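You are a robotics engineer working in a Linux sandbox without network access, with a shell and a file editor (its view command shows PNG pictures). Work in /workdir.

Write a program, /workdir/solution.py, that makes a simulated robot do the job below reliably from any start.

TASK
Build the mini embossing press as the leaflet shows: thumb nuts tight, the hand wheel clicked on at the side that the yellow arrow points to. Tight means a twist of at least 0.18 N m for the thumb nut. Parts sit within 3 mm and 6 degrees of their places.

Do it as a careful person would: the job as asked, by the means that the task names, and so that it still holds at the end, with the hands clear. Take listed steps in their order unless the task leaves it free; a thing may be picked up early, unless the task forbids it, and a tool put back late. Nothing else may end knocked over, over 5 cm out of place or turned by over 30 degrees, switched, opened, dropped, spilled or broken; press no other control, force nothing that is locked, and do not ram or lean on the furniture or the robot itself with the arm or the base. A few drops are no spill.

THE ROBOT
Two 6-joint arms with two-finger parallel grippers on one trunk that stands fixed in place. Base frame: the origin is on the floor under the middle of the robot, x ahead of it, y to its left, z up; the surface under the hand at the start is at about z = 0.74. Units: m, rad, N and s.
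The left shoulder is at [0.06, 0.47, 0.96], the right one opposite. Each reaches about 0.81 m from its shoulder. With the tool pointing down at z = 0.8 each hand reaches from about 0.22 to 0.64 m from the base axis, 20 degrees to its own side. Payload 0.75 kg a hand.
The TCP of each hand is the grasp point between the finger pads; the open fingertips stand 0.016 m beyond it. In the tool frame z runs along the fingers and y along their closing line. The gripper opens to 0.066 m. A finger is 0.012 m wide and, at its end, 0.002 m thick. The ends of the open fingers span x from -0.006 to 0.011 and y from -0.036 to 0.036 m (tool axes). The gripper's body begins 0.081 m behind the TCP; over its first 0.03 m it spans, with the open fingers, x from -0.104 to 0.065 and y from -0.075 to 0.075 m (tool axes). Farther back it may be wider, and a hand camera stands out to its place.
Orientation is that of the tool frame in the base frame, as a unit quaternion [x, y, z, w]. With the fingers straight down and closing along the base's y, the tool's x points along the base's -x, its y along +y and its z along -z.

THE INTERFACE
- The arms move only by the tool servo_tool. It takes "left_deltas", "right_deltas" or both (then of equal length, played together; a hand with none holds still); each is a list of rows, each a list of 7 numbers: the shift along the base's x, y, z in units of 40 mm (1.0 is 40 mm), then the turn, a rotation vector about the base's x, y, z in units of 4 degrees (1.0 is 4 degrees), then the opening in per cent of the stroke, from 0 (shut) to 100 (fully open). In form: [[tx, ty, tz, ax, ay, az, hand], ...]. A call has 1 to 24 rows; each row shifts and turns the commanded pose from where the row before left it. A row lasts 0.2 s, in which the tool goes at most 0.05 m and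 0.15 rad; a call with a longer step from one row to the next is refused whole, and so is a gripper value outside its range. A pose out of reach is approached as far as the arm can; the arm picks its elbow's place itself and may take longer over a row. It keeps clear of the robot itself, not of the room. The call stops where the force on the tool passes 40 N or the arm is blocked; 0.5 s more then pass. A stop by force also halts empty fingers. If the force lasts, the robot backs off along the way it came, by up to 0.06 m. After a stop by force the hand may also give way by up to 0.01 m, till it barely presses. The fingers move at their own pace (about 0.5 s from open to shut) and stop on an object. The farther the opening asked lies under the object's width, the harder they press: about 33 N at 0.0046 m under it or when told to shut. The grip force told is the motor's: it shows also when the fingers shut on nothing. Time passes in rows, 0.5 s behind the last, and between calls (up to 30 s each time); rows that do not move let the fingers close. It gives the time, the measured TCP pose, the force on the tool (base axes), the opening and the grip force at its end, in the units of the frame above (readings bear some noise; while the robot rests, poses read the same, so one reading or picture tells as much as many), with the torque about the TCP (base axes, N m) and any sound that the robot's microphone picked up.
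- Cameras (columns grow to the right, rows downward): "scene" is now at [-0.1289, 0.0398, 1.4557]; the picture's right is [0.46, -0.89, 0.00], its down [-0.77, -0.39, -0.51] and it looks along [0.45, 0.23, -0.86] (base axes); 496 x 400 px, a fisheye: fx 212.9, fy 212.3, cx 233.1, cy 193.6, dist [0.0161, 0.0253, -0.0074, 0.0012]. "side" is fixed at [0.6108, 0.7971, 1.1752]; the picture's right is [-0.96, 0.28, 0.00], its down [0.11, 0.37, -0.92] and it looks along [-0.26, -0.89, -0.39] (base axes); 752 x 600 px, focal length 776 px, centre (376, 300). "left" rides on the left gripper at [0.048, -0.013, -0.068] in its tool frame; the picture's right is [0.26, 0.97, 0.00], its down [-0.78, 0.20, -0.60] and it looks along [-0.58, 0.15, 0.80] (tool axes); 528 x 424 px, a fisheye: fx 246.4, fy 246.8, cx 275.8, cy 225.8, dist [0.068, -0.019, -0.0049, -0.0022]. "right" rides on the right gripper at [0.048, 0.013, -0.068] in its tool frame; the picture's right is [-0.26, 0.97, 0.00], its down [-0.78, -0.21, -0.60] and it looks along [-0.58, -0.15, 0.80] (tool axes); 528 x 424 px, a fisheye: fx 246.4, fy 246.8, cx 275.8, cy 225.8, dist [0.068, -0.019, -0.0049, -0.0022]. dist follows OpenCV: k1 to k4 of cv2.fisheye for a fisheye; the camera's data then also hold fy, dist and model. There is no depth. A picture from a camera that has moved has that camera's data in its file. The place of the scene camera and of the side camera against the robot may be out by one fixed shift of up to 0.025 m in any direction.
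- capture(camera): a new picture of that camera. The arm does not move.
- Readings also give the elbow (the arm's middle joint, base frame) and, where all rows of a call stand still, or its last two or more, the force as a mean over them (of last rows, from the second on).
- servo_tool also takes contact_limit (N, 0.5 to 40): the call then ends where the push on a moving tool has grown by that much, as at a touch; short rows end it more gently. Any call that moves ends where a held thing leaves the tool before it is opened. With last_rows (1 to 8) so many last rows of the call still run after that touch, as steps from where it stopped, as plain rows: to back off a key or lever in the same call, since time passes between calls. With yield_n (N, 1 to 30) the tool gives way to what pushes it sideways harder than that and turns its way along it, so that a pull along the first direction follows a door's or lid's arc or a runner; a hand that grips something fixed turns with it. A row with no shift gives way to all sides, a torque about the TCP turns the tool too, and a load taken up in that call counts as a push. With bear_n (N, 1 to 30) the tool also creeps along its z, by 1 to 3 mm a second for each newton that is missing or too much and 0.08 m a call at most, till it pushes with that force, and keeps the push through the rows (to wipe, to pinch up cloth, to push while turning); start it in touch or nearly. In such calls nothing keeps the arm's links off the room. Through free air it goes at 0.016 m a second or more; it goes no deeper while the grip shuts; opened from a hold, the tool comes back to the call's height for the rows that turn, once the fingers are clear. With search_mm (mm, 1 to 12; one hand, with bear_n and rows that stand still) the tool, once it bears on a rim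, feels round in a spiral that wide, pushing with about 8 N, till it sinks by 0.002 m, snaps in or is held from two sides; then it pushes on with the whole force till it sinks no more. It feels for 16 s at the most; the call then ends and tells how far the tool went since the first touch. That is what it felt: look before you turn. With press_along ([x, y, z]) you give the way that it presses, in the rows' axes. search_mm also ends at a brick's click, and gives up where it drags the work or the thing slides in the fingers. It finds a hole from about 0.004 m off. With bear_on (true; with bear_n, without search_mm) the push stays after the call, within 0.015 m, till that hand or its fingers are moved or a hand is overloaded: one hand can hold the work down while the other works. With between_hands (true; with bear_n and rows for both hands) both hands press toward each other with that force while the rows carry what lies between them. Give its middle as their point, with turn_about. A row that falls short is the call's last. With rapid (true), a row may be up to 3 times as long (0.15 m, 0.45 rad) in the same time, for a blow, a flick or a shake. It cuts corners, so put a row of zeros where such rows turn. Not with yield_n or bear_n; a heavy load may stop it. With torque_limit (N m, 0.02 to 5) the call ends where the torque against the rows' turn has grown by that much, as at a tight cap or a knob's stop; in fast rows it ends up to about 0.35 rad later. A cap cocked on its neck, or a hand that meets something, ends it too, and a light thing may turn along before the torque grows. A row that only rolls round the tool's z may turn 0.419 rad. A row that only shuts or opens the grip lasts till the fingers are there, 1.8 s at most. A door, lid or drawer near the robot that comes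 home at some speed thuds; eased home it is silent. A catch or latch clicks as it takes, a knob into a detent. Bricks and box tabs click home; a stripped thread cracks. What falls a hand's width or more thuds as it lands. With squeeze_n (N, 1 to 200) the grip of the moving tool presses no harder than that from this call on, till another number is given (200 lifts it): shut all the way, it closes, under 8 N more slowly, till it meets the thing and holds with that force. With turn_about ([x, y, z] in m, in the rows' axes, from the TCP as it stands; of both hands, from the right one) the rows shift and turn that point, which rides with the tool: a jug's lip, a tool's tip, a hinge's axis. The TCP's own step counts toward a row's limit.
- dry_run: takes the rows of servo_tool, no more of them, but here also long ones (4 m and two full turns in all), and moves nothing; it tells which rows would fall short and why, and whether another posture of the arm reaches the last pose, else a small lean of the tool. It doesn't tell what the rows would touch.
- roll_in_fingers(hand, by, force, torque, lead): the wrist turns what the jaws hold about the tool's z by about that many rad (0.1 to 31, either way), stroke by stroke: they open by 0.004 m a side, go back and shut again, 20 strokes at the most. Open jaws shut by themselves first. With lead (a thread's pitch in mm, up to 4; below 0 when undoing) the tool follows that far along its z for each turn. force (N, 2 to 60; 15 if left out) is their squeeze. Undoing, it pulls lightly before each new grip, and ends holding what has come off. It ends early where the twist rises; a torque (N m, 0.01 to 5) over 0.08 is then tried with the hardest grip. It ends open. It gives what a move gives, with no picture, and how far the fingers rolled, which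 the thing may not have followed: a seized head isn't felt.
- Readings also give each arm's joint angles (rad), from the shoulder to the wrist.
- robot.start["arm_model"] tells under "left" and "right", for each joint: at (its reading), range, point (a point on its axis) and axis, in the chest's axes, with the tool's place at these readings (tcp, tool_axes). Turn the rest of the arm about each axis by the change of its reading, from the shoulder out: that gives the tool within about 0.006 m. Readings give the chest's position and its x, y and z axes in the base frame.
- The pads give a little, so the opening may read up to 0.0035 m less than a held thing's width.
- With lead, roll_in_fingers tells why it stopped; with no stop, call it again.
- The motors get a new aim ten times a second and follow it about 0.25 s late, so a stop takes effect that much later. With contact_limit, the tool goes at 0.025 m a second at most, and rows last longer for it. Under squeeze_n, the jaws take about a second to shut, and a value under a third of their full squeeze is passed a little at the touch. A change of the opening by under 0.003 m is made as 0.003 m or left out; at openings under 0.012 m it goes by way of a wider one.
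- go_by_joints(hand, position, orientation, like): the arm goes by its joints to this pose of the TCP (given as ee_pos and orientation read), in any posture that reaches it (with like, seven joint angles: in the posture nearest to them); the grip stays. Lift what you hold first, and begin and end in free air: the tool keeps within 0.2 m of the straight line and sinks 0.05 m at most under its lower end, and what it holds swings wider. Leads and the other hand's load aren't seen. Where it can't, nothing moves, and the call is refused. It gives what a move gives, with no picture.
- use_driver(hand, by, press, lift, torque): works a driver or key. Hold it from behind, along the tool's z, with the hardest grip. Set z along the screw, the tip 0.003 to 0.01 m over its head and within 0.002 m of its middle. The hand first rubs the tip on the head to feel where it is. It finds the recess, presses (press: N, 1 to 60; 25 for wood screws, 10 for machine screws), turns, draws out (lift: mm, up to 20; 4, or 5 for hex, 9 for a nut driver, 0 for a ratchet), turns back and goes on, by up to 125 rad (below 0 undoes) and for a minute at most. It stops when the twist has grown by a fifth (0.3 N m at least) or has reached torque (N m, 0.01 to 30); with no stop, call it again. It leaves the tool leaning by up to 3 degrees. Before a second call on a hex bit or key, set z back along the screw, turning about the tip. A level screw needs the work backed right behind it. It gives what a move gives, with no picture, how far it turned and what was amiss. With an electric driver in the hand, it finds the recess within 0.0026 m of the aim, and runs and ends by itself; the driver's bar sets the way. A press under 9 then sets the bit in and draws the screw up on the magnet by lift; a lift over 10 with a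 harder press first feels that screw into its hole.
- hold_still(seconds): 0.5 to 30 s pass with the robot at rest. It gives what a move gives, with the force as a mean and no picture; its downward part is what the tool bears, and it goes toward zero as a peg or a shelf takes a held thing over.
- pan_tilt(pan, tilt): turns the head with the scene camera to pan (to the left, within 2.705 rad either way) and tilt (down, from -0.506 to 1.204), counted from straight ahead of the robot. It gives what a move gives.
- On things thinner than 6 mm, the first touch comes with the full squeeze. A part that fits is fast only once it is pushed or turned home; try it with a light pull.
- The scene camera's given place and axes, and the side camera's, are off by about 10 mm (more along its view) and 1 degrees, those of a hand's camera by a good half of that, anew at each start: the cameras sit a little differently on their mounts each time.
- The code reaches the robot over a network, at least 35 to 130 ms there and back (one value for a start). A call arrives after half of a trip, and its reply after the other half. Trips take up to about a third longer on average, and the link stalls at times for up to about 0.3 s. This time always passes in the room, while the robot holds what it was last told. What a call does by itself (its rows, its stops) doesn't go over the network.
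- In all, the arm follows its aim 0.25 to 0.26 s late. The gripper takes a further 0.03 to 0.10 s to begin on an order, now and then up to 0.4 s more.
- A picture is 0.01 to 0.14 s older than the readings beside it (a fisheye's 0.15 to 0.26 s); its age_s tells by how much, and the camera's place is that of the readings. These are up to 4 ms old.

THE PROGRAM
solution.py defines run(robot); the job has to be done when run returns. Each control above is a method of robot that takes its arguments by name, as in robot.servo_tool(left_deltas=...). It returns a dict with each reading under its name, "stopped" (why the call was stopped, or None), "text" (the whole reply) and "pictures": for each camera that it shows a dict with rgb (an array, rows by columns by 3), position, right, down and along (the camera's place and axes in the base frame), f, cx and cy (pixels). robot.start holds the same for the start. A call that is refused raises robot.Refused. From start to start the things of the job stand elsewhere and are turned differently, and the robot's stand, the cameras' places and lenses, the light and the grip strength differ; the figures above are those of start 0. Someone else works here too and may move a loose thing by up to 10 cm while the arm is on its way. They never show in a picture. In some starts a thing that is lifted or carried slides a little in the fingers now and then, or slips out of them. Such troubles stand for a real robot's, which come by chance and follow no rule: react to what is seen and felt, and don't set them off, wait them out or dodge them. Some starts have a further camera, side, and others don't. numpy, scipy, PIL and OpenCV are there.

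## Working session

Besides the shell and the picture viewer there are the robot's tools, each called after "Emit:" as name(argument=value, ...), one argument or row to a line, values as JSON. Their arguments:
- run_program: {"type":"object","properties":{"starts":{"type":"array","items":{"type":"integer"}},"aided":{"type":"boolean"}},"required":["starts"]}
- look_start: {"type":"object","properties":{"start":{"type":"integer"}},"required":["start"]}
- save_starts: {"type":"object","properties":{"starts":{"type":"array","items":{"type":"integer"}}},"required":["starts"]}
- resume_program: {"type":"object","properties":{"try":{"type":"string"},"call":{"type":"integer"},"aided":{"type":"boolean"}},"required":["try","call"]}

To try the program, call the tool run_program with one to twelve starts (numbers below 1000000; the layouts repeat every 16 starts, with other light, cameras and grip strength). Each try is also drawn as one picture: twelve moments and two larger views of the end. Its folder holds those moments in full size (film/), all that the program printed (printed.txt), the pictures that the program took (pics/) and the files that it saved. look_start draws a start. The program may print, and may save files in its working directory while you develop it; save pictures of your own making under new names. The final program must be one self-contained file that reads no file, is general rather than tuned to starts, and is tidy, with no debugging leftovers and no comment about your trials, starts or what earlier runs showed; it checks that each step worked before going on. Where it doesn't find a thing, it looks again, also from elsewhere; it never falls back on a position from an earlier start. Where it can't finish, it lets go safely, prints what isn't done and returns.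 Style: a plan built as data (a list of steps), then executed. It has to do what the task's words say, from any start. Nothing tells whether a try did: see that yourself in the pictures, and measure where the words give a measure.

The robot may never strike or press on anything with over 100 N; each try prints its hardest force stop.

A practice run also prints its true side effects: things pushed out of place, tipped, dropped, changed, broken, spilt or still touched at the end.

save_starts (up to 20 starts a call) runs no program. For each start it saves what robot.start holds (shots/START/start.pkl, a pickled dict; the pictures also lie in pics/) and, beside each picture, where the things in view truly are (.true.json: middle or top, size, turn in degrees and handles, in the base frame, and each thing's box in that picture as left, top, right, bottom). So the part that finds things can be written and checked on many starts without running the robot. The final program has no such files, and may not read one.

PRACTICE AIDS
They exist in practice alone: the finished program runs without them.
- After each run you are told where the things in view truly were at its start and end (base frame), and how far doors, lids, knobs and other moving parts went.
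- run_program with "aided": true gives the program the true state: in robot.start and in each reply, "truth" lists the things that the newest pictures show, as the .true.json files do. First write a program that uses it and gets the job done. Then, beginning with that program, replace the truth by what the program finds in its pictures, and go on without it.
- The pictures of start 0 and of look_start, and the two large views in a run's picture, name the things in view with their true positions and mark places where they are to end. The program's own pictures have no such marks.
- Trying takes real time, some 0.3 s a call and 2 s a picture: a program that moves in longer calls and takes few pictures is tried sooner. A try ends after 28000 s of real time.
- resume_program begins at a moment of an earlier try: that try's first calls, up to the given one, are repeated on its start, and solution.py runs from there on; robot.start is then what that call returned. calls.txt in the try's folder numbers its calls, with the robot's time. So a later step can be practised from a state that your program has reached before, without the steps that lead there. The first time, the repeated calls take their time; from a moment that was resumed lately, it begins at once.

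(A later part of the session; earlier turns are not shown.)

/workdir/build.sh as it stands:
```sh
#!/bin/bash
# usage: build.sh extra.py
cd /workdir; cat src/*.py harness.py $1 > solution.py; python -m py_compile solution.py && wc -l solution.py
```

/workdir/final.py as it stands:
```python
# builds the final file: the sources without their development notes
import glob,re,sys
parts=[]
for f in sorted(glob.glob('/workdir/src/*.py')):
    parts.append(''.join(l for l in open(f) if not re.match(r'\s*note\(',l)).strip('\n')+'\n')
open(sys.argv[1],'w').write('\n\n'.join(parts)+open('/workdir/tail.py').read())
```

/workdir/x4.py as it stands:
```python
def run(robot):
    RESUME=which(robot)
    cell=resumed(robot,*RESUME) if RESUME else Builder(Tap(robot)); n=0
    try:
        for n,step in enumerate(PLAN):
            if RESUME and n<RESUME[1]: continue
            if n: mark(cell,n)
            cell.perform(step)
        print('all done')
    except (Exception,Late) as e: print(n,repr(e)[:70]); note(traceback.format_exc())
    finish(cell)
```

```bash
cd /workdir; cat src/l_press.py src/m_plan.py
```

```text
# ---------------------------------------------------------------- moving the press, and fastening

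UPRIGHT_REACH = 0.56
WRIST_TURN = 2.6
NUT_TRAVEL, PITCH = 7.3 * MM, 1 * MM
NUT_HOLD, HOLD_PLAY = np.array([2.5, 0, 13.5]) * MM, np.array([1.8, 2.5, 2.2]) * MM
NUT_OPENING, NUT_CLOSING, NUT_LIFT = 40 * MM, 14 * MM, 12 * MM
NUT_GRIPPED, FACET = 22 * MM, 0.6
LIGHT_GRIP, HARD_GRIP = 20, 200
# Twists as the wrist reads them, with its own friction of some 0.04 N m.
SNUG, TIGHT_ENOUGH, TIGHT = 0.1, 0.24, 0.3
NUT_TOP = 103
HOLD_DOWN = 14
FINGERTIP = np.array([4, 0, 16]) * MM


class Mechanic(Fitter):

    def best_stand(self, fixed):
        """The shift that best brings all studs within reach of an upright hand, and the parts in its way."""
        board, = self.known("board")
        shifts = ground([-0.18, -0.18], [0.03, 0.18], 0)[1::2, 1::2].reshape(-1, 3)
        studs = apply(self.base.T, np.c_[STUDS, np.zeros(4)] * MM) + shifts[:, None]
        spans = np.array([np.linalg.norm((studs - hand.foot(hand.error)[:3] @ np.r_[hand.shoulder, 1])[..., :2], axis=-1)
                          for hand in self.hands])
        cost = 6 * np.maximum(spans.min(0).max(1) - UPRIGHT_REACH, 0) + 0.5 * spans.mean(2).max(0) \
            + 0.3 * np.linalg.norm(shifts, axis=1) + 0.04 * shifts.any(1)
        corners = apply(self.base.T, np.array([(i * PLATE[0], j * PLATE[1], 0) for i in SIDES for j in SIDES]))
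        cost[(np.abs(apply(inv(board.T), corners + shifts[:, None])[..., :2]) > [0.16, 0.33]).any((1, 2))] += 1
        way = (np.linspace(0, 1, 8)[:, None, None] * shifts @ self.base.T[:3, :3])[..., None, :2]
        blocks = {}
        for thing in self.loose() + self.known("cradles"):
            gaps = (np.abs(apply(inv(self.base.T), thing.hull()[::3])[:, :2] - way) - PLATE).max(-1).min(-1)
            blocks[thing] = gaps.min(0) < np.minimum(gaps[0] - 2 * MM, 20 * MM)
            cost += blocks[thing] * (9 if thing in fixed else dict(nut=0.04, block=0.06, bed=0.08).get(thing.kind, 1))
        best = cost.argmin()
        return shifts[best], [thing for thing, blocked in blocks.items() if blocked[best]]

    def clear_way(self):
        """Move aside what keeps the press from its best stand. Returns the shift to that stand."""
        fixed = self.known("cradles")
        for _ in range(8):
            shift, blockers = self.best_stand(fixed)
            note("DRAW", shift, [b.kind for b in blockers], round(self.robot.t), len(self.robot.log))
            if not blockers:
                return shift
            ghosts = [Body("base", shifted(self.base.T, shift * share)) for share in (0.5, 1)]
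            stands = blockers[0].T[2, 2] > 0.9
            hops, _ = plan_hops(self, [spot for spot in resting_spots(self, blockers[0], ghosts)
                                       if spot.T[2, 2] > 0.9 or not stands])
            if hops:
                self.take(hops[0])
                self.set_down(hops[0])
            else:
                fixed.append(blockers[0])
        return self.best_stand(fixed + self.loose())[0]

    def draw_near(self, step):
        """Slide the press towards the arms."""
        shift = self.clear_way()
        if np.linalg.norm(shift) < 5 * MM:
            return
        spot = Spot(self, self.base, self.base.T, 0 * Z).charge(Spot(self, self.base, shifted(self.base.T, shift), 0 * Z).cost)
        hops, _ = cheapest_chain([[spot], [spot]], 12.0)
        if not hops:
            raise Trouble("no way to grip the base")
        hand = hops[0].hand
        self.pinch(hops[0])
        start, grasp = hand.T, inv(hand.T) @ self.base.T
        for _ in range(12):
            left = (start[:3, 3] + shift - hand.T[:3, 3]) * [1, 1, 0.5]
            note("  drag", left / MM, between(hand.T, hand.tool(hand.want))[:3] / MM, between(start, hand.T)[3:] / DEG)
            if np.linalg.norm(left) < 6 * MM or apart(hand.T, hand.tool(hand.want))[0] > 0.09:
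                break
            self.lean(hand, shifted(hand.tool(hand.want), unit(left) * np.clip(np.linalg.norm(left), 0.01, 0.04)), 6 * MM)
        self.play({hand: hand.easing()}, 2)
        self.base.put(levelled(hand.T @ grasp, self.base.T[2, 3]))
        hand.want = hand.q
        self.let_go(hand, hops[0].take_opening)
        self.locate_resting(self.inspect(self.base), self.base, 8 * MM)

    def roll(self, hand, nut, to, pace=0.4, rise=0.0, still=0, **options):
        """Turn the wrist to this angle, while its other two joints keep the fingers round the nut's axis."""
        hold = apply(inv(hand.T), nut.T[:3, 3])
        rows = hand.rows(hand.line(hand.T, backed(hand.T, rise), 6 * MM)) if rise else []
        start, turn = hand.want, hand.sense * to - hand.want[5]
        sway = hand.jacobian(start)[:2, 3:5]
        for share in eased(abs(turn) / pace):
            q = start + np.r_[np.zeros(5), turn * share]
            q[3:5] -= np.linalg.solve(sway, (apply(hand.chain(q), hold) - apply(hand.chain(start), hold))[:2])
            rows += hand.rows([q], 2.9)
        self.play({hand: rows}, still, rapid=True, **options)

    def start_thread(self, hand, nut, step):
        """Set the nut on its stud and turn it by most of a turn, until it holds against a light pull."""
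        for attempt in range(8):
            self.line_up(hand, step, rot(Z * 2.4 * attempt) @ X * 0.25 * MM * attempt)
            self.dip(hand, step, (step.travel - 2.5) * MM)
            hand.load = None
            self.roll(hand, nut, WRIST_TURN, 0.25)
            low = hand.T
            self.lean(hand, shifted(low, 5 * MM * Z), 2 * MM)
            note("  pulled", (hand.T - low)[:3, 3] / MM)
            if hand.T[2, 3] < low[2, 3] + 2.3 * MM:
                return self.leave_nut(hand, nut, step, 2 * WRIST_TURN)
            self.roll(hand, nut, -WRIST_TURN)
            hand.load = nut
            self.measure(hand, nut, None)
        raise Trouble("the nut does not take the thread")

    def screw_on(self, hop, step):
        hand = hop.hand
        wrist = hand.solve(self.tool_for(hand, step, 0))[5]
        turn = pose(R=about(2, -WRIST_TURN - hand.sense * wrist))
        hand.grasp, hand.meant = hand.grasp @ turn, hand.meant @ turn
        hand.carry()
        self.hover(hand, step, watched=False)
        self.start_thread(hand, hop.source.part, step)
        self.seat_nut(hand, hop.source.part, step)

    def upright(self, spot):
        return spot.charge(np.where(spot.tools()[..., 2, 2] < -0.999, 0, np.inf))

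    def reach_nut(self, nut):
        """Bring an open hand over a nut that is on its stud, and return that hand."""
        T = levelled(nut.T, nut.T[2, 3])
        spot = self.upright(Spot(self, nut, T, NUT_LIFT * Z))
        hops, _ = cheapest_chain([[spot], [spot]], 12.0)
        if not hops:
            raise Trouble("no way to reach the nut")
        hand = hops[0].hand
        self.park(self.other(hand))
        hand.opening = NUT_OPENING
        above = hand.solve(backed(T @ hops[0].take, 25 * MM))
        self.travel(hand, np.r_[above[:5], -hand.sense * WRIST_TURN])
        return hand

    def new_hold(self, hand, nut, squeeze):
        """Centre the open fingers on a nut by a picture, and close them."""
        self.measure(hand, nut, None, (12, 8, 5, 3, 2))
        upright = turn_to(hand.T[:3, 2], -Z) @ hand.T[:3, :3]
        for attempt in self.swoops(hand, pose(nut.T[:3, 3] - upright @ NUT_HOLD, upright), NUT_LIFT * Z):
            miss = apply(inv(hand.T), nut.T[:3, 3]) - NUT_HOLD
            note("   hold", miss / MM)
            if (np.abs(miss) < HOLD_PLAY * (1 + attempt / 6)).all():
                break
        self.relax(hand, NUT_CLOSING, squeeze)
        if hand.gap < NUT_GRIPPED:
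            raise Trouble("the fingers have missed the nut")

    def leave_nut(self, hand, nut, step, turned):
        """Let go of a nut that has been turned down its stud by this angle, rise and turn the wrist back."""
        nut.T = self.seat(step, np.clip(self.height(nut, step) - PITCH * turned / (2 * np.pi), 0, NUT_TRAVEL))
        hand.opening = NUT_OPENING
        self.relax(hand, NUT_OPENING)
        self.roll(hand, nut, -WRIST_TURN, rise=NUT_LIFT, still=2)

    def run_down(self, hand, nut, step):
        """Spin a nut down until it is snug, with a grip too light to harm the thread."""
        for _ in range(16):
            self.new_hold(hand, nut, LIGHT_GRIP)
            with contextlib.suppress(Trouble):
                self.roll(hand, nut, WRIST_TURN, 0.4 if self.height(nut, step) > 1.8 * MM else 0.25, torque_limit=SNUG)
            wrist = hand.sense * hand.q[5]
            snug = wrist < WRIST_TURN - 0.1 or hand.twist > 2 * SNUG or hand.gap < NUT_GRIPPED
            note("  stroke", self.offset(nut, step)[:3] / MM, (inv(hand.T) @ nut.T)[:3, 3] / MM, round(hand.twist, 2), round(hand.gap / MM, 1), round(hand.q[5], 2))
            self.leave_nut(hand, nut, step, wrist + WRIST_TURN)
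            if snug and self.height(nut, step) < 2.5 * MM:
                return
        raise Trouble("the nut does not get snug")

    def seat_nut(self, hand, nut, step):
        self.run_down(hand, nut, step)
        self.slide(hand, backed(hand.T, NUT_LIFT))
        self.check_seat(hand, nut, step, None)
        self.mount(nut, step)

    def wring(self, hand, nut):
        """Turn a nut on, little by little, until it is tight or the twist has not grown over
        a whole facet of its rim. Returns the greatest twist that was felt for a while."""
        twists, peak = [0, 0], 0
        wrist = peak_at = hand.sense * hand.want[5]
        while peak < TIGHT and wrist < min(peak_at + FACET, WRIST_TURN) and hand.gap > NUT_GRIPPED:
            wrist += np.interp(twists[-1], (SNUG, TIGHT), (0.07, 0.025))
            self.roll(hand, nut, wrist)
            twists.append(hand.twist)
            note("  turn", round(hand.q[5], 3), round(hand.want[5] - hand.q[5], 3), round(hand.twist, 2), round(hand.gap / MM, 1), (inv(hand.T) @ nut.T)[:3, 3] / MM)
            if np.mean(twists[-3:]) > peak:
                peak, peak_at = np.mean(twists[-3:]), wrist
        return peak

    def tighten(self, step):
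        nut = min(self.base.riders, key=lambda part: apart(part.T, self.seat(step))[0])
        hand = self.reach_nut(nut)
        for _ in range(4):
            self.new_hold(hand, nut, HARD_GRIP)
            twist = self.wring(hand, nut)
            note("  wrung", round(twist, 3))
            self.leave_nut(hand, nut, step, 0)
            if twist >= TIGHT_ENOUGH:
                return self.slide(hand, backed(hand.T, NUT_LIFT))
            if twist < 1.5 * SNUG:
                self.run_down(hand, nut, step)
        raise Trouble("the nut does not get tight")

    def poise(self, hand):
        """Bring a hand's shut fingers just over a nut on the side away from the wheel.
        Returns the posture in which they would touch it, if there is one."""
        tops = apply(self.base.T, np.array([(x, y, NUT_TOP) for x, y in STUDS if y > 0]) * MM).T[..., None, None, None]
        headings, tilts, veers = np.meshgrid(np.arange(0, 360, 30) * DEG, np.arange(0, 41, 10) * DEG, [0, 0.5, 0.9])
        tools = hand.leaning(*tops, headings, tilts, hand.side * veers) @ pose(-FINGERTIP)
        merit = np.minimum(hand.comfort(hand.solve(tools)), 0.4) - 0.3 * np.abs(tilts - 25 * DEG) - 0.05 * veers
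        world, arm = self.obstacles(), Bulk(self.other(hand).bodies())
        self.set_fingers(hand, 0)
        for k in np.argsort(-merit, None)[:np.count_nonzero(merit > 0.05)]:
            tool = tools.reshape(-1, 4, 4)[k]
            above = shifted(tool, 22 * MM * Z)
            room = min(world.clearance(hand.bulk(0), above, ROOM), arm.clearance(hand.bulk(0), tool, ROOM))
            path = room > 14 * MM and self.route(hand, hand.solve(above))
            if path:
                self.follow(hand, path, 2)
                self.bring(hand, shifted(tool, 5 * MM * Z), tolerance=2 * ROUGH)
                return hand.solve(tool)
        return None

    def strain(self, *pushes):
        """Have each hand, taken to stand in the posture given with it, push with the force given with it."""
        self.play({hand: hand.rows(hand.ramp(hand.want, q + hand.give(q, force)))
                   for hand, q, force in pushes if q is not None})

    def click_on(self, hop, step):
        """Push the wheel home while the other hand holds the press down and against it.
        Listen for the click, and try the wheel with a pull."""
        hand, wheel, other, out = hop.hand, hop.source.part, self.other(hop.hand), self.outward(step)
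        self.heard = ""
        self.enter(hand, step, self.hover(hand, step))
        home = hand.solve(self.tool_for(hand, step, 0))
        stand = self.poise(other)
        note("  brace", stand)
        hand.load = None
        self.strain((hand, hand.want, 0 * Z), (other, stand, -HOLD_DOWN * Z))
        for force in np.arange(0, 26, 1.5):
            self.strain((hand, home, -out * force), (other, stand, 0.6 * out * force - HOLD_DOWN * Z))
            wheel.T = hand.T @ hand.grasp
            note("  pushed", force, self.offset(wheel, step)[:3] / MM, self.offset(wheel, step)[3:] / DEG, other.T[:3, 3] / MM)
            if self.heard or self.height(wheel, step) < -8 * MM:
                break
        home, pushed = hand.q, hand.T[:3, 3]
        self.strain((hand, hand.q, 3.5 * out), (other, stand, -HOLD_DOWN * Z))
        fast = self.heard and (hand.T[:3, 3] - pushed) @ out < 7 * MM
        note("  pulled", (hand.T[:3, 3] - pushed) / MM)
        self.strain((hand, home, -3 * out), (other, stand, -HOLD_DOWN * Z))
        note("  back", (hand.T[:3, 3] - pushed) / MM)
        self.play({hand: hand.easing(), other: other.easing()}, 2)
        self.slide(other, shifted(other.T, 30 * MM * Z))
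        if not fast:
            hand.load = wheel
            raise Trouble("the wheel does not click on")
        self.let_go(hand, hop.leave_opening)
        self.check_seat(hand, wheel, step, None)
        self.mount(wheel, step)
# ---------------------------------------------------------------- the plan

# A step names what to do and with which part. The rest is in mm and in the press's frame:
#   place    the part's seat                      travel   the length of its way in
#   drop     where it may be let go, over that    tips     its leading points
#   play     the room that those have             ledge    how far behind the mouth a second one lies
#   strokes  moves that settle it while held      shove    the way in which an open finger then settles it
#   out      the way in which it would come out
Step = collections.namedtuple("Step", "action kind place travel drop tips play ledge strokes shove out",
                              defaults=[None] * 5 + [0, (), (), Z])
FRAME_TIPS, ROLLER_TIPS = [(-27, 0, 0), (27, 0, 0)], [(0, -38, 0), (0, 38, 0)]
BLOCK_TIPS, BED_TIPS = [(0, -10, -10), (0, 10, -10)], [(-16, 0, 0), (16, 0, 0)]

PLAN = [
    Step("survey", "kit"),
    Step("draw_near", "base"),
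    *(Step("slide_home", "frame", (0, y, 0), 95.3, 0, FRAME_TIPS, 1.1, 7.5) for y in (-48, 48)),
    Step("slide_home", "rubber", (0, 0, 20), 63.5, 2, ROLLER_TIPS, 1.2),
    *(Step("slide_home", "bed", (x, 0, 0), 16, 8, BED_TIPS, 1.1) for x in (49, -49)),
    *(Step("slide_home", "block", (0, y, 38.2), 52, 8, BLOCK_TIPS, 0.7, 4, shove=(0, y / 48, 0)) for y in (-48, 48)),
    Step("slide_home", "steel", (0, 0, 56.4), 27.1, 0, ROLLER_TIPS, 1.2, 0, [(0, y, -3) for y in (-7, 7, 0)]),
    Step("slide_home", "bridge", (0, 0, 78), 17.3, 0, [(x, y, 0) for x, y in STUDS], 1.1, 7.5, [(0, 0, -3)]),
    *(Step("screw_on", "nut", (x, y, 95.5), 7.3, 7.3, [(0, 0, -7.5)], 1.3) for x, y in STUDS),
    *(Step("tighten", "nut", (*STUDS[k], 95.5)) for k in (0, 3, 1, 2)),
    Step("click_on", "wheel", (0, -63, 57), 13.2, 6, [(0, 0, 0)], 1.0, out=-Y),
    Step("withdraw", "hands"),
]
TRIES = 5


class Builder(Mechanic):

    def targets(self, step):
        lift = self.outward(step) * ((step.travel - step.drop) * MM + HOVER)
        spots = [Spot(self, part, self.seat(step, step.drop * MM), lift) for part in self.loose(step.kind)]
        return [self.upright(spot) for spot in spots] if step.kind == "nut" else spots

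    def attempt(self, step):
        if step.travel is None:
            return getattr(self, step.action)(step)
        part = self.on_guides(step)
        if part and step.action == "screw_on":
            return self.seat_nut(self.reach_nut(part), part, step)
        if part and self.height(part, step) < 3 * MM:
            return self.mount(part, step)
        for _ in range(5):
            hops, cost = plan_hops(self, self.targets(step))
            note("STEP", step.kind, step.place, [hop.hand.name + str(round(angle(hop.target.T[:3, :3] @ hop.leave[:3, 2], -Z) / DEG)) for hop in hops or []], round(cost, 2), round(self.robot.t), len(self.robot.log))
            if not hops:
                break
            self.take(hops[0])
            if hops[0].target.lift is not REST_LIFT:
                return getattr(self, step.action)(hops[0], step)
            self.set_down(hops[0])
        raise Trouble("no way to bring the " + step.kind + " to its place")

    def free_hands(self):
        for hand in self.hands:
                self.put_back(hand)

    def perform(self, step):
        """Do one step. After a mishap, free the hands, look over the table and try again."""
        for tries in range(TRIES):
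            try:
                if tries and step.action != "survey":
                    self.take_stock([(step.kind, pose(np.array(step.place) * MM))] if step.travel else [])
                return self.attempt(step)
            except Exception as trouble:
                note("TROUBLE", trouble, len(self.robot.log), traceback.format_exc().replace("\n", " ").split("in attempt")[-1][-600:])
                last = trouble
                self.free_hands()
        raise last

    def withdraw(self, step):
        """Take both hands well clear of the press."""
        for hand in self.hands:
            hand.opening = OPEN
            self.park(hand)
```

```bash
cd /workdir; cat harness.py; cat dry.py; grep -n "found\|pixels" dev.py; cat ed.py; python final.py /tmp/f.py; python lint.py /tmp/f.py; grep -n "camera(\|\.eye(\|\.tool(.*,\|\.foot(" src/*.py | head -40
```

```text
import resource, pickle, time, traceback, os, io
BEGUN=time.time(); LIMIT=140
class Late(BaseException): pass
class Tap:
    """development only: records calls"""
    def __init__(self,robot,n0=0): self.r=robot; self.start=robot.start; self.Refused=robot.Refused; self.log=[None]*n0; self.t=robot.start.get('t',0); self.f=None
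    def __getattr__(self,n):
        def f(**k):
            if time.time()-BEGUN>LIMIT*60: raise Late()
            if not self.f: self.f=open('log.pk','wb'); pickle.dump((self.start,len(self.log)),self.f)
            r=getattr(self.r,n)(**k); self.log.append(None); self.last=r; self.t=r.get('t',self.t)
            pickle.dump((n,k,r if n=='capture' else dict(r,pictures={})),self.f); self.f.flush()
            if r.get('heard'): note('   SOUND',len(self.log),r['heard'])
            if r.get('stopped'): note('   STOPPED',len(self.log),r['stopped'])
            return r
        return f
def readlog(run,most=10**9):
    if os.path.exists(f'/workdir/runs/{run}/log.pkl'): return pickle.load(open(f'/workdir/runs/{run}/log.pkl','rb'))
    f=open(f'/workdir/runs/{run}/log.pk','rb'); st,n=pickle.load(f); log=[None]*n
    try:
        while len(log)<most: log.append(pickle.load(f))
    except EOFError: pass
    return st,log
NOTES=open('notes.txt','w') if __name__!='dev' else None
def note(*a):
    print(*a,file=NOTES,flush=True)
np.set_printoptions(precision=2,suppress=True,linewidth=200)
def state(cell):
    T=cell.things
    return dict(hands=[{k:v for k,v in vars(h).items() if k not in ('load','hop')} for h in cell.hands],loads=[T.index(h.load) if h.load else None for h in cell.hands],
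        things=[(b.kind,b.T,T.index(b.carrier) if b.carrier else None) for b in T],
        extra={k:v for k,v in vars(cell).items() if k in ('low','high')})
def restore(cell,S):
    cell.things=[Body(k,T) for k,T,c in S['things']]
    for b,(k,T,c) in zip(cell.things,S['things']):
        if c is not None: b.ride(cell.things[c])
    for h,d,l in zip(cell.hands,S['hands'],S['loads']): vars(h).update(d); h.load=None if l is None else cell.things[l]
    vars(cell).update(S['extra']); cell.base=cell.known('base')[0]
    for l in cell.lookouts.values(): l.update(cell.base.T[0,3]+0.1)
STATES=[]
def mark(cell,label):
    STATES.append((label,len(cell.robot.log),cell.robot.t,state(cell))); note('MARK',label,len(cell.robot.log),round(cell.robot.t,1),'cpu',round(time.process_time()),time.strftime('%H:%M'),resource.getrusage(0).ru_maxrss//1024); pickle.dump(STATES,open('states.pkl','wb'))
class Rob:
    t=0; log=[]
def offline(run,label='end',cls=None,most=10**9):
    st,log=readlog(run,most); S=[x for x in pickle.load(open(f'/workdir/runs/{run}/states.pkl','rb')) if x[0]==label][-1]
    r=Rob(); r.start=st
    c=(cls or Builder)(r); restore(c,S[3]); c.log=log; c.n=S[1]; return c
def resumed(robot,run,label,cls=None):
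    c=offline(run,label,cls,0); tap=Tap(robot,c.n); tap.start=c.robot.start; c.robot=tap; del c.log; return c
def finish(cell):
    mark(cell,'end')
def which(robot):
    import glob
    if robot.start.get('t',0)<1: return None
    best=(9e9,)
    for f in sorted(glob.glob('/workdir/runs/*/states.pkl'))[::-1]:
        try: S=pickle.load(open(f,'rb'))
        except Exception: continue
        for label,n,t,s in S:
            if label=='end' or label>=100 or abs(t-robot.start['t'])>5: continue
            d=sum(np.linalg.norm(h['told'][:3,3]-robot.start[h['name']+'_ee_pos']) for h in s['hands'])
            if d<best[0]-1e-6: best=(d,f.split('/')[-2],label)
    note('RESUME',best); return best[1:]
from dev import *
import dev
class Dry(Builder):
    def play(self,rows,still=1,**o):
        for h,r in rows.items():
            self.robot.t+=0.2*(len(r)+still)+0.6
            assert np.isfinite(np.array(r)).all()
            if h.opening<h.gap and not h.load and self.step.kind in('nut','wheel') and h.gap>15*MM and (h.opening>0 or getattr(h,'held',0)): h.q=np.r_[h.q[:5],h.want[5]]
            else: h.q=h.want
            h.twist=.4*(self.step.action=='tighten' or 'torque_limit' in o); h.carry()
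        self.robot.log.append((0,0,collections.defaultdict(int)))
    def set_fingers(self,h,op,squeeze=200):
        h.held=op<20*MM; h.opening=op; h.gap=op if op>20*MM else (25*MM if op else getattr(self,'w',25*MM))
    def relax(self,h,op,squeeze=200):
        self.play({h:h.easing()}); self.set_fingers(h,op)
    def pinch(self,hop): self.w=hop.width-1.5*MM; Builder.pinch(self,hop)
    def snap(self,h): return None
    def measure(self,*a): pass
    def locate(self,*a): return 1
    def strain(self,*a): Builder.strain(self,*a); self.heard='snap'
    def set_down(self,hop):
        Builder.set_down(self,hop); p=hop.source.part
        if p not in self.things: p.T=hop.target.T; self.things.append(p)
    def take_stock(self,*a): pass
    def inspect(self,b): return []
def dry(c,first=1,show=False):
    L=[]
    def nt(*a):
        if a[0] in ('STEP','DRAW','TROUBLE','  brace'): L.append(a)
    dev.note=nt; globals()['note']=nt
    c.robot.log=[]; c.robot.t=0; out=[]
    for step in PLAN[first:]:
        c.step=step; L.clear(); t=time.time()
        try: c.attempt(step)
        except Trouble as e:
            out.append(f'{step.kind} FAIL {e}'); 
            if show: print(traceback.format_exc()[-500:])
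            for h in c.hands: h.load=None; h.opening=h.gap=OPEN
            if step.travel and c.loose(step.kind): c.mount(c.loose(step.kind)[0],step)
            continue
        out.append(step.kind[:3]+':'+';'.join(','.join(x[0]+x[-2:].lstrip('t') for x in a[3])+f' {a[4]:.1f}' if a[0]=='STEP' else (str(np.round(a[1][:2]*1000))+str(a[2]) if a[0]=='DRAW' else 'brace'+str(a[1] is not None)) for a in L)+(f'[{time.time()-t:.0f}s]' if time.time()-t>12 else ''))
    return '|'.join(o for o in out if len(o)>4)+f' t={c.robot.t:.0f}'
def views_of(c):
    V=[]
    for i,(k,a,r) in enumerate(c.log[:c.n]):
        if k=='capture' and a['camera'] in HANDS:
            h=c.hands[HANDS.index(a['camera'])]; v=View(r['pictures'][a['camera']],h); v.gap=OPEN; hide(v); V.append(v)
    return V
if __name__=='__main__':
  for run in sys.argv[1:]:
    run,_,label=run.partition(':'); label=int(label or 1)
    c=offline(run,label,Dry,0); del c.log
    if run<'021':
        V=views_of(c); c.things=[t for t in c.things if t.kind!='nut']; c.things+=find('nut',4,V,c.low,c.high,c.besides())
    print(run,dry(c,label,False),resource.getrusage(0).ru_maxrss//1024,flush=True)
19:        for u,f,w,r in zip(U,s.found,s.strength,e):
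def sub(f,a,b,n=1):
    f='/workdir/src/'+f; s=open(f).read(); assert s.count(a)>=1,(f,a); open(f,'w').write(s.replace(a,b) if n==0 else s.replace(a,b,n))
def cut(f,a,b,new):
    """replace from the start of a up to (not including) b"""
    f='/workdir/src/'+f; s=open(f).read(); i=s.index(a); j=s.index(b,i+1) if b else len(s); open(f,'w').write(s[:i]+new+s[j:])
unused attrs ['found']
default never passed box kind
default never passed camera error
default never passed give torque
default never passed set_fingers squeeze
unused local survey {'step'}
default never passed bring point
unused local draw_near {'step'}
unused local attempt {'cost'}
unused local withdraw {'step'}
UNDEFINED run {'wording'}
long 430 132 SHAPES = dict(furniture=furniture_shape(), board=board_shape(), cradle
long 989 128 return [row for share in eased(np.abs(aim - start).max() / 0.03) for r
long 1040 121 """Poses whose camera looks along `heading` and whose fingers lean awa
long 1113 128 top = level + 16 * MM if kind in ("base", "leaflet") else Body(kind, l
long 1300 126 reply = self.command("servo_tool", **{name: own[first:first + 24] for 
long 1636 123 if kind in self.lacking() and confirm(part, views, self.besides()) > S
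long 1821 125 places = apply(board.T, ground([-0.15 + reach, -0.32 + reach], [0.15 -
long 1827 130 least, weight, spacing, count = (-0.2 * reach, 0.5, 0.04, 14) if cramp
long 1828 122 merit, chosen = np.where(free > (28 * MM if kept_free else least), np.
long 1839 121 return [Spot(cell, part, T) for T in poses if others.clearance(Bulk([B
long 1866 128 if part.kind == "block" and cost > 4 and np.linalg.norm(part.T[:2, 3] 
long 1867 128 nearer = [Spot(cell, part, lying("block", part.T[:3, :3], place), anyh
long 1881 122 return [np.zeros(6)] + [np.r_[about(2, turn) @ X * radius, 0 * Z] for 
long 2136 134 path = hand.line(hand.tool(hand.want), shifted(hand.tool(hand.want), o
long 2143 122 self.lead(hand, hand.line(hand.tool(hand.want), goal, 4 * MM) + [hand.
long 2171 125 if self.height(hand.load, step) < mouth - 2 * MM and self.work_down(ha
long 2257 121 spans = np.array([np.linalg.norm((studs - hand.foot(hand.error)[:3] @ 
long 2295 127 spot = Spot(self, self.base, self.base.T, 0 * Z).charge(Spot(self, sel
long 2306 122 self.lean(hand, shifted(hand.tool(hand.want), unit(left) * np.clip(np.
src/a_geometry.py:13:X, Y, Z = np.eye(3)
src/a_geometry.py:44:    T = np.eye(4)
src/a_geometry.py:91:        axis = cross(unit(a), np.eye(3)[np.argmin(np.abs(a))])
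src/a_geometry.py:133:        self.solid(np.r_[np.eye(3), -np.eye(3)], np.r_[high, -low], (low + high) / 2,
src/a_geometry.py:138:        up, u, v = np.roll(np.eye(3), -axis, 0)
src/a_geometry.py:171:        u = unit(cross(up, np.eye(3)[np.argmin(np.abs(up))]))
src/a_geometry.py:188:        u = unit(cross(up, np.eye(3)[np.argmin(np.abs(up))]))
src/c_vision.py:20:def told_camera(picture):
src/c_vision.py:38:        self.T, self.arm, self.hiders = told_camera(picture), arm, []
src/c_vision.py:42:            self.T = arm.camera(self.q)
src/c_vision.py:53:            off = cv2.transform(seen, np.linalg.solve(root, np.c_[np.eye(3), np.negative(mean)]))
src/c_vision.py:62:        return between(self.arm.camera(self.q), self.T), [(self, np.eye(6)), (self.arm, -self.arm.sway(self.q))]
src/c_vision.py:127:        return between(self.prior, self.T), [(self, np.eye(6))]
src/d_arm.py:95:        return self.foot(error) @ self.chain(q + error[:6])
src/d_arm.py:98:        return self.joints(inv(self.foot(self.error)) @ T) - self.error[:6]
src/d_arm.py:104:    def camera(self, q, error=None):
src/d_arm.py:105:        return self.tool(q, error) @ self.eye(error)
src/d_arm.py:115:        foot = self.foot(self.error)
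src/d_arm.py:117:        places, axes, at = apply(foot, places), axes @ foot[:3, :3].T, self.camera(q)[:3, 3]
src/d_arm.py:120:        J[:, 6:12] = np.eye(6)
src/d_arm.py:121:        J[:3, 9:12] = cross(np.eye(3), at - places[0]).T
src/d_arm.py:122:        J[:3, 12:15] = J[3:, 15:] = self.tool(q)[:3, :3]
src/d_arm.py:126:        return self.error, [(self, np.eye(self.size))]
src/e_hand.py:76:        at_pads = np.eye(6)
src/e_hand.py:77:        at_pads[:3, 3:] = cross(np.eye(3), T[:3, 3] - load.T[:3, 3]).T
src/e_hand.py:78:        at_pads = np.kron(np.eye(2), T[:3, :3].T) @ at_pads
src/e_hand.py:89:        return Bulk(self.gripper(np.eye(4), gap))
src/e_hand.py:95:        return self.foot(self.error) @ pose(places[3], np.c_[along, axes[1], cross(along, axes[1])])
src/e_hand.py:146:            step = np.linalg.solve(K.T @ K + np.eye(6) / 0.03 ** 2, K.T @ miss)
src/e_hand.py:174:        return self.line(self.tool(self.want), start, 12 * MM) \
src/e_hand.py:181:        T = np.tile(np.eye(4), x.shape + (1, 1))
src/f_search.py:4:UPRIGHT = np.eye(3)
src/g_cell.py:27:        self.q, self.cameras = q[usable], self.tools[usable] @ hand.eye()
src/g_cell.py:28:        fingers = Solids.joined([finger.solids(4 * MM) for finger in hand.gripper(np.eye(4), OPEN)[:2]])
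src/g_cell.py:31:            ends = apply(hand.eye(), view.rays(pixels[:, ::-1]))
src/g_cell.py:32:            free[tuple(pixels.T)] = fingers.hit(hand.eye()[:3, 3], ends) > 1
src/g_cell.py:67:        self.furniture = Body("furniture", np.eye(4))
src/g_cell.py:131:        gripper, forearm = Bulk(hand.gripper(np.eye(4), max(hand.gap, hand.opening)) + load), \
src/g_cell.py:132:            Bulk([Body("forearm", np.eye(4))])
src/g_cell.py:135:            return min(world.clearance(gripper, hand.tool(q), ROOM), world.clearance(forearm, hand.forearm(q), ROOM))
```

```bash
cd /workdir; cp -r src src_026c; export OMP_NUM_THREADS=1; ./build.sh x4.py; (time python dry.py 026_start96 026_start101 > /tmp/dry_before.txt) 2>&1 | tail -3; cat /tmp/dry_before.txt; sed -n 1,30p dev.py
```

```text
2642 solution.py
real	1m58.115s
user	1m57.744s
sys	0m0.184s
026_start96 bas:[-96. -24.]['nut', 'nut'];[-96. -24.]['nut'];[-96. -24.][]|fra:l24 0.4|fra:l12 0.2|rub:l0 0.2|bed:r6 2.5[15s]|bed:l18 0.3|blo:l24 1.2|blo:l24,l0 2.4;l0 0.9|ste:r12 0.1|bri:r6 1.3|nut:r0 0.5|nut:r0 0.5|nut:l0 0.4|nut:r18,l18,l0 5.5;l18,l0 3.1;l0 0.5[21s]|whe:r6 0.2;braceTrue t=1112 183
026_start101 bas:[-104.   32.]['nut', 'nut'];[-104.   32.]['nut'];[-104.   32.][]|fra:l12 0.2|fra:l12 0.2|rub:l0 0.1|bed:l6 0.5|bed:r18,l6 2.5;l6 0.3|blo:l0 0.9|block FAIL no way to bring the block to its place|ste:r43 0.9|bri:r54 2.6|nut:l0 0.4|nut:l0 0.6|nut:r6,l0 2.6;l0 0.6|nut:r12,l0 3.0;l0 0.6|whe:r19 0.3;braceTrue t=1055 213
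# development helpers
import pickle, time, glob, sys, json, os
for f in sorted(glob.glob('/workdir/src/*.py')):
    if os.path.basename(f)[0] in os.environ.get('MODS','abcdefghijklmnop'): exec(compile(open(f).read(),f,'exec'))
np.set_printoptions(precision=2,suppress=True,linewidth=200)
from PIL import Image
def load(run):
    st,log=readlog(run); out=[]; last=st
    for i,(n,a,r) in enumerate(log):
        if 'left_ee_pos' in r: last=r
        for h,p in r.get('pictures',{}).items(): out.append(dict(i=i,name=h,pic=p,read=last,truth=r.get('truth')))
    return st,out
def draw(view,sightings,scale=2,box=None,flip=True):
    im=cv2.resize(view.image.astype(np.uint8),None,fx=scale,fy=scale,interpolation=cv2.INTER_CUBIC)
    def P(u): return tuple(int(round(v)) for v in ((u+0.5)*scale-0.5)*16)
    for s in sightings:
        if s.view is not view or s.body is None or not len(s.k): continue
        e=s.errors()[0]; U=view.project(apply(s.body.T,s.place))
        for u,f,w,r in zip(U,s.found,s.strength,e):
            ok=abs(r)<1.2 and w>0.3
            cv2.circle(im,P(u),int(16*scale*0.28),(0,255,0) if ok else (255,0,0),-1,cv2.LINE_AA,4)
    if box is not None:
        (x,y),h=box; x,y,h=int(x*scale),int(y*scale),int(h*scale); im=cv2.copyMakeBorder(im,h*2,h*2,h*2,h*2,cv2.BORDER_CONSTANT)[max(y+h,0):y+3*h,max(x+h,0):x+3*h]
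    return np.ascontiguousarray(im[::-1,::-1]) if flip else im
def mont(ims,cols,out,size=None,labels=None):
    if size: ims=[cv2.resize(i,(size,int(size*i.shape[0]/i.shape[1])),interpolation=cv2.INTER_AREA) for i in ims]
    h=max(i.shape[0] for i in ims); w=max(i.shape[1] for i in ims); W=np.zeros((h*((len(ims)+cols-1)//cols),w*cols,3),np.uint8)
    for n,i in enumerate(ims):
        i=i.copy()
        if labels: cv2.putText(i,str(labels[n]),(3,14),0,0.45,(255,255,0),1,cv2.LINE_AA)
```

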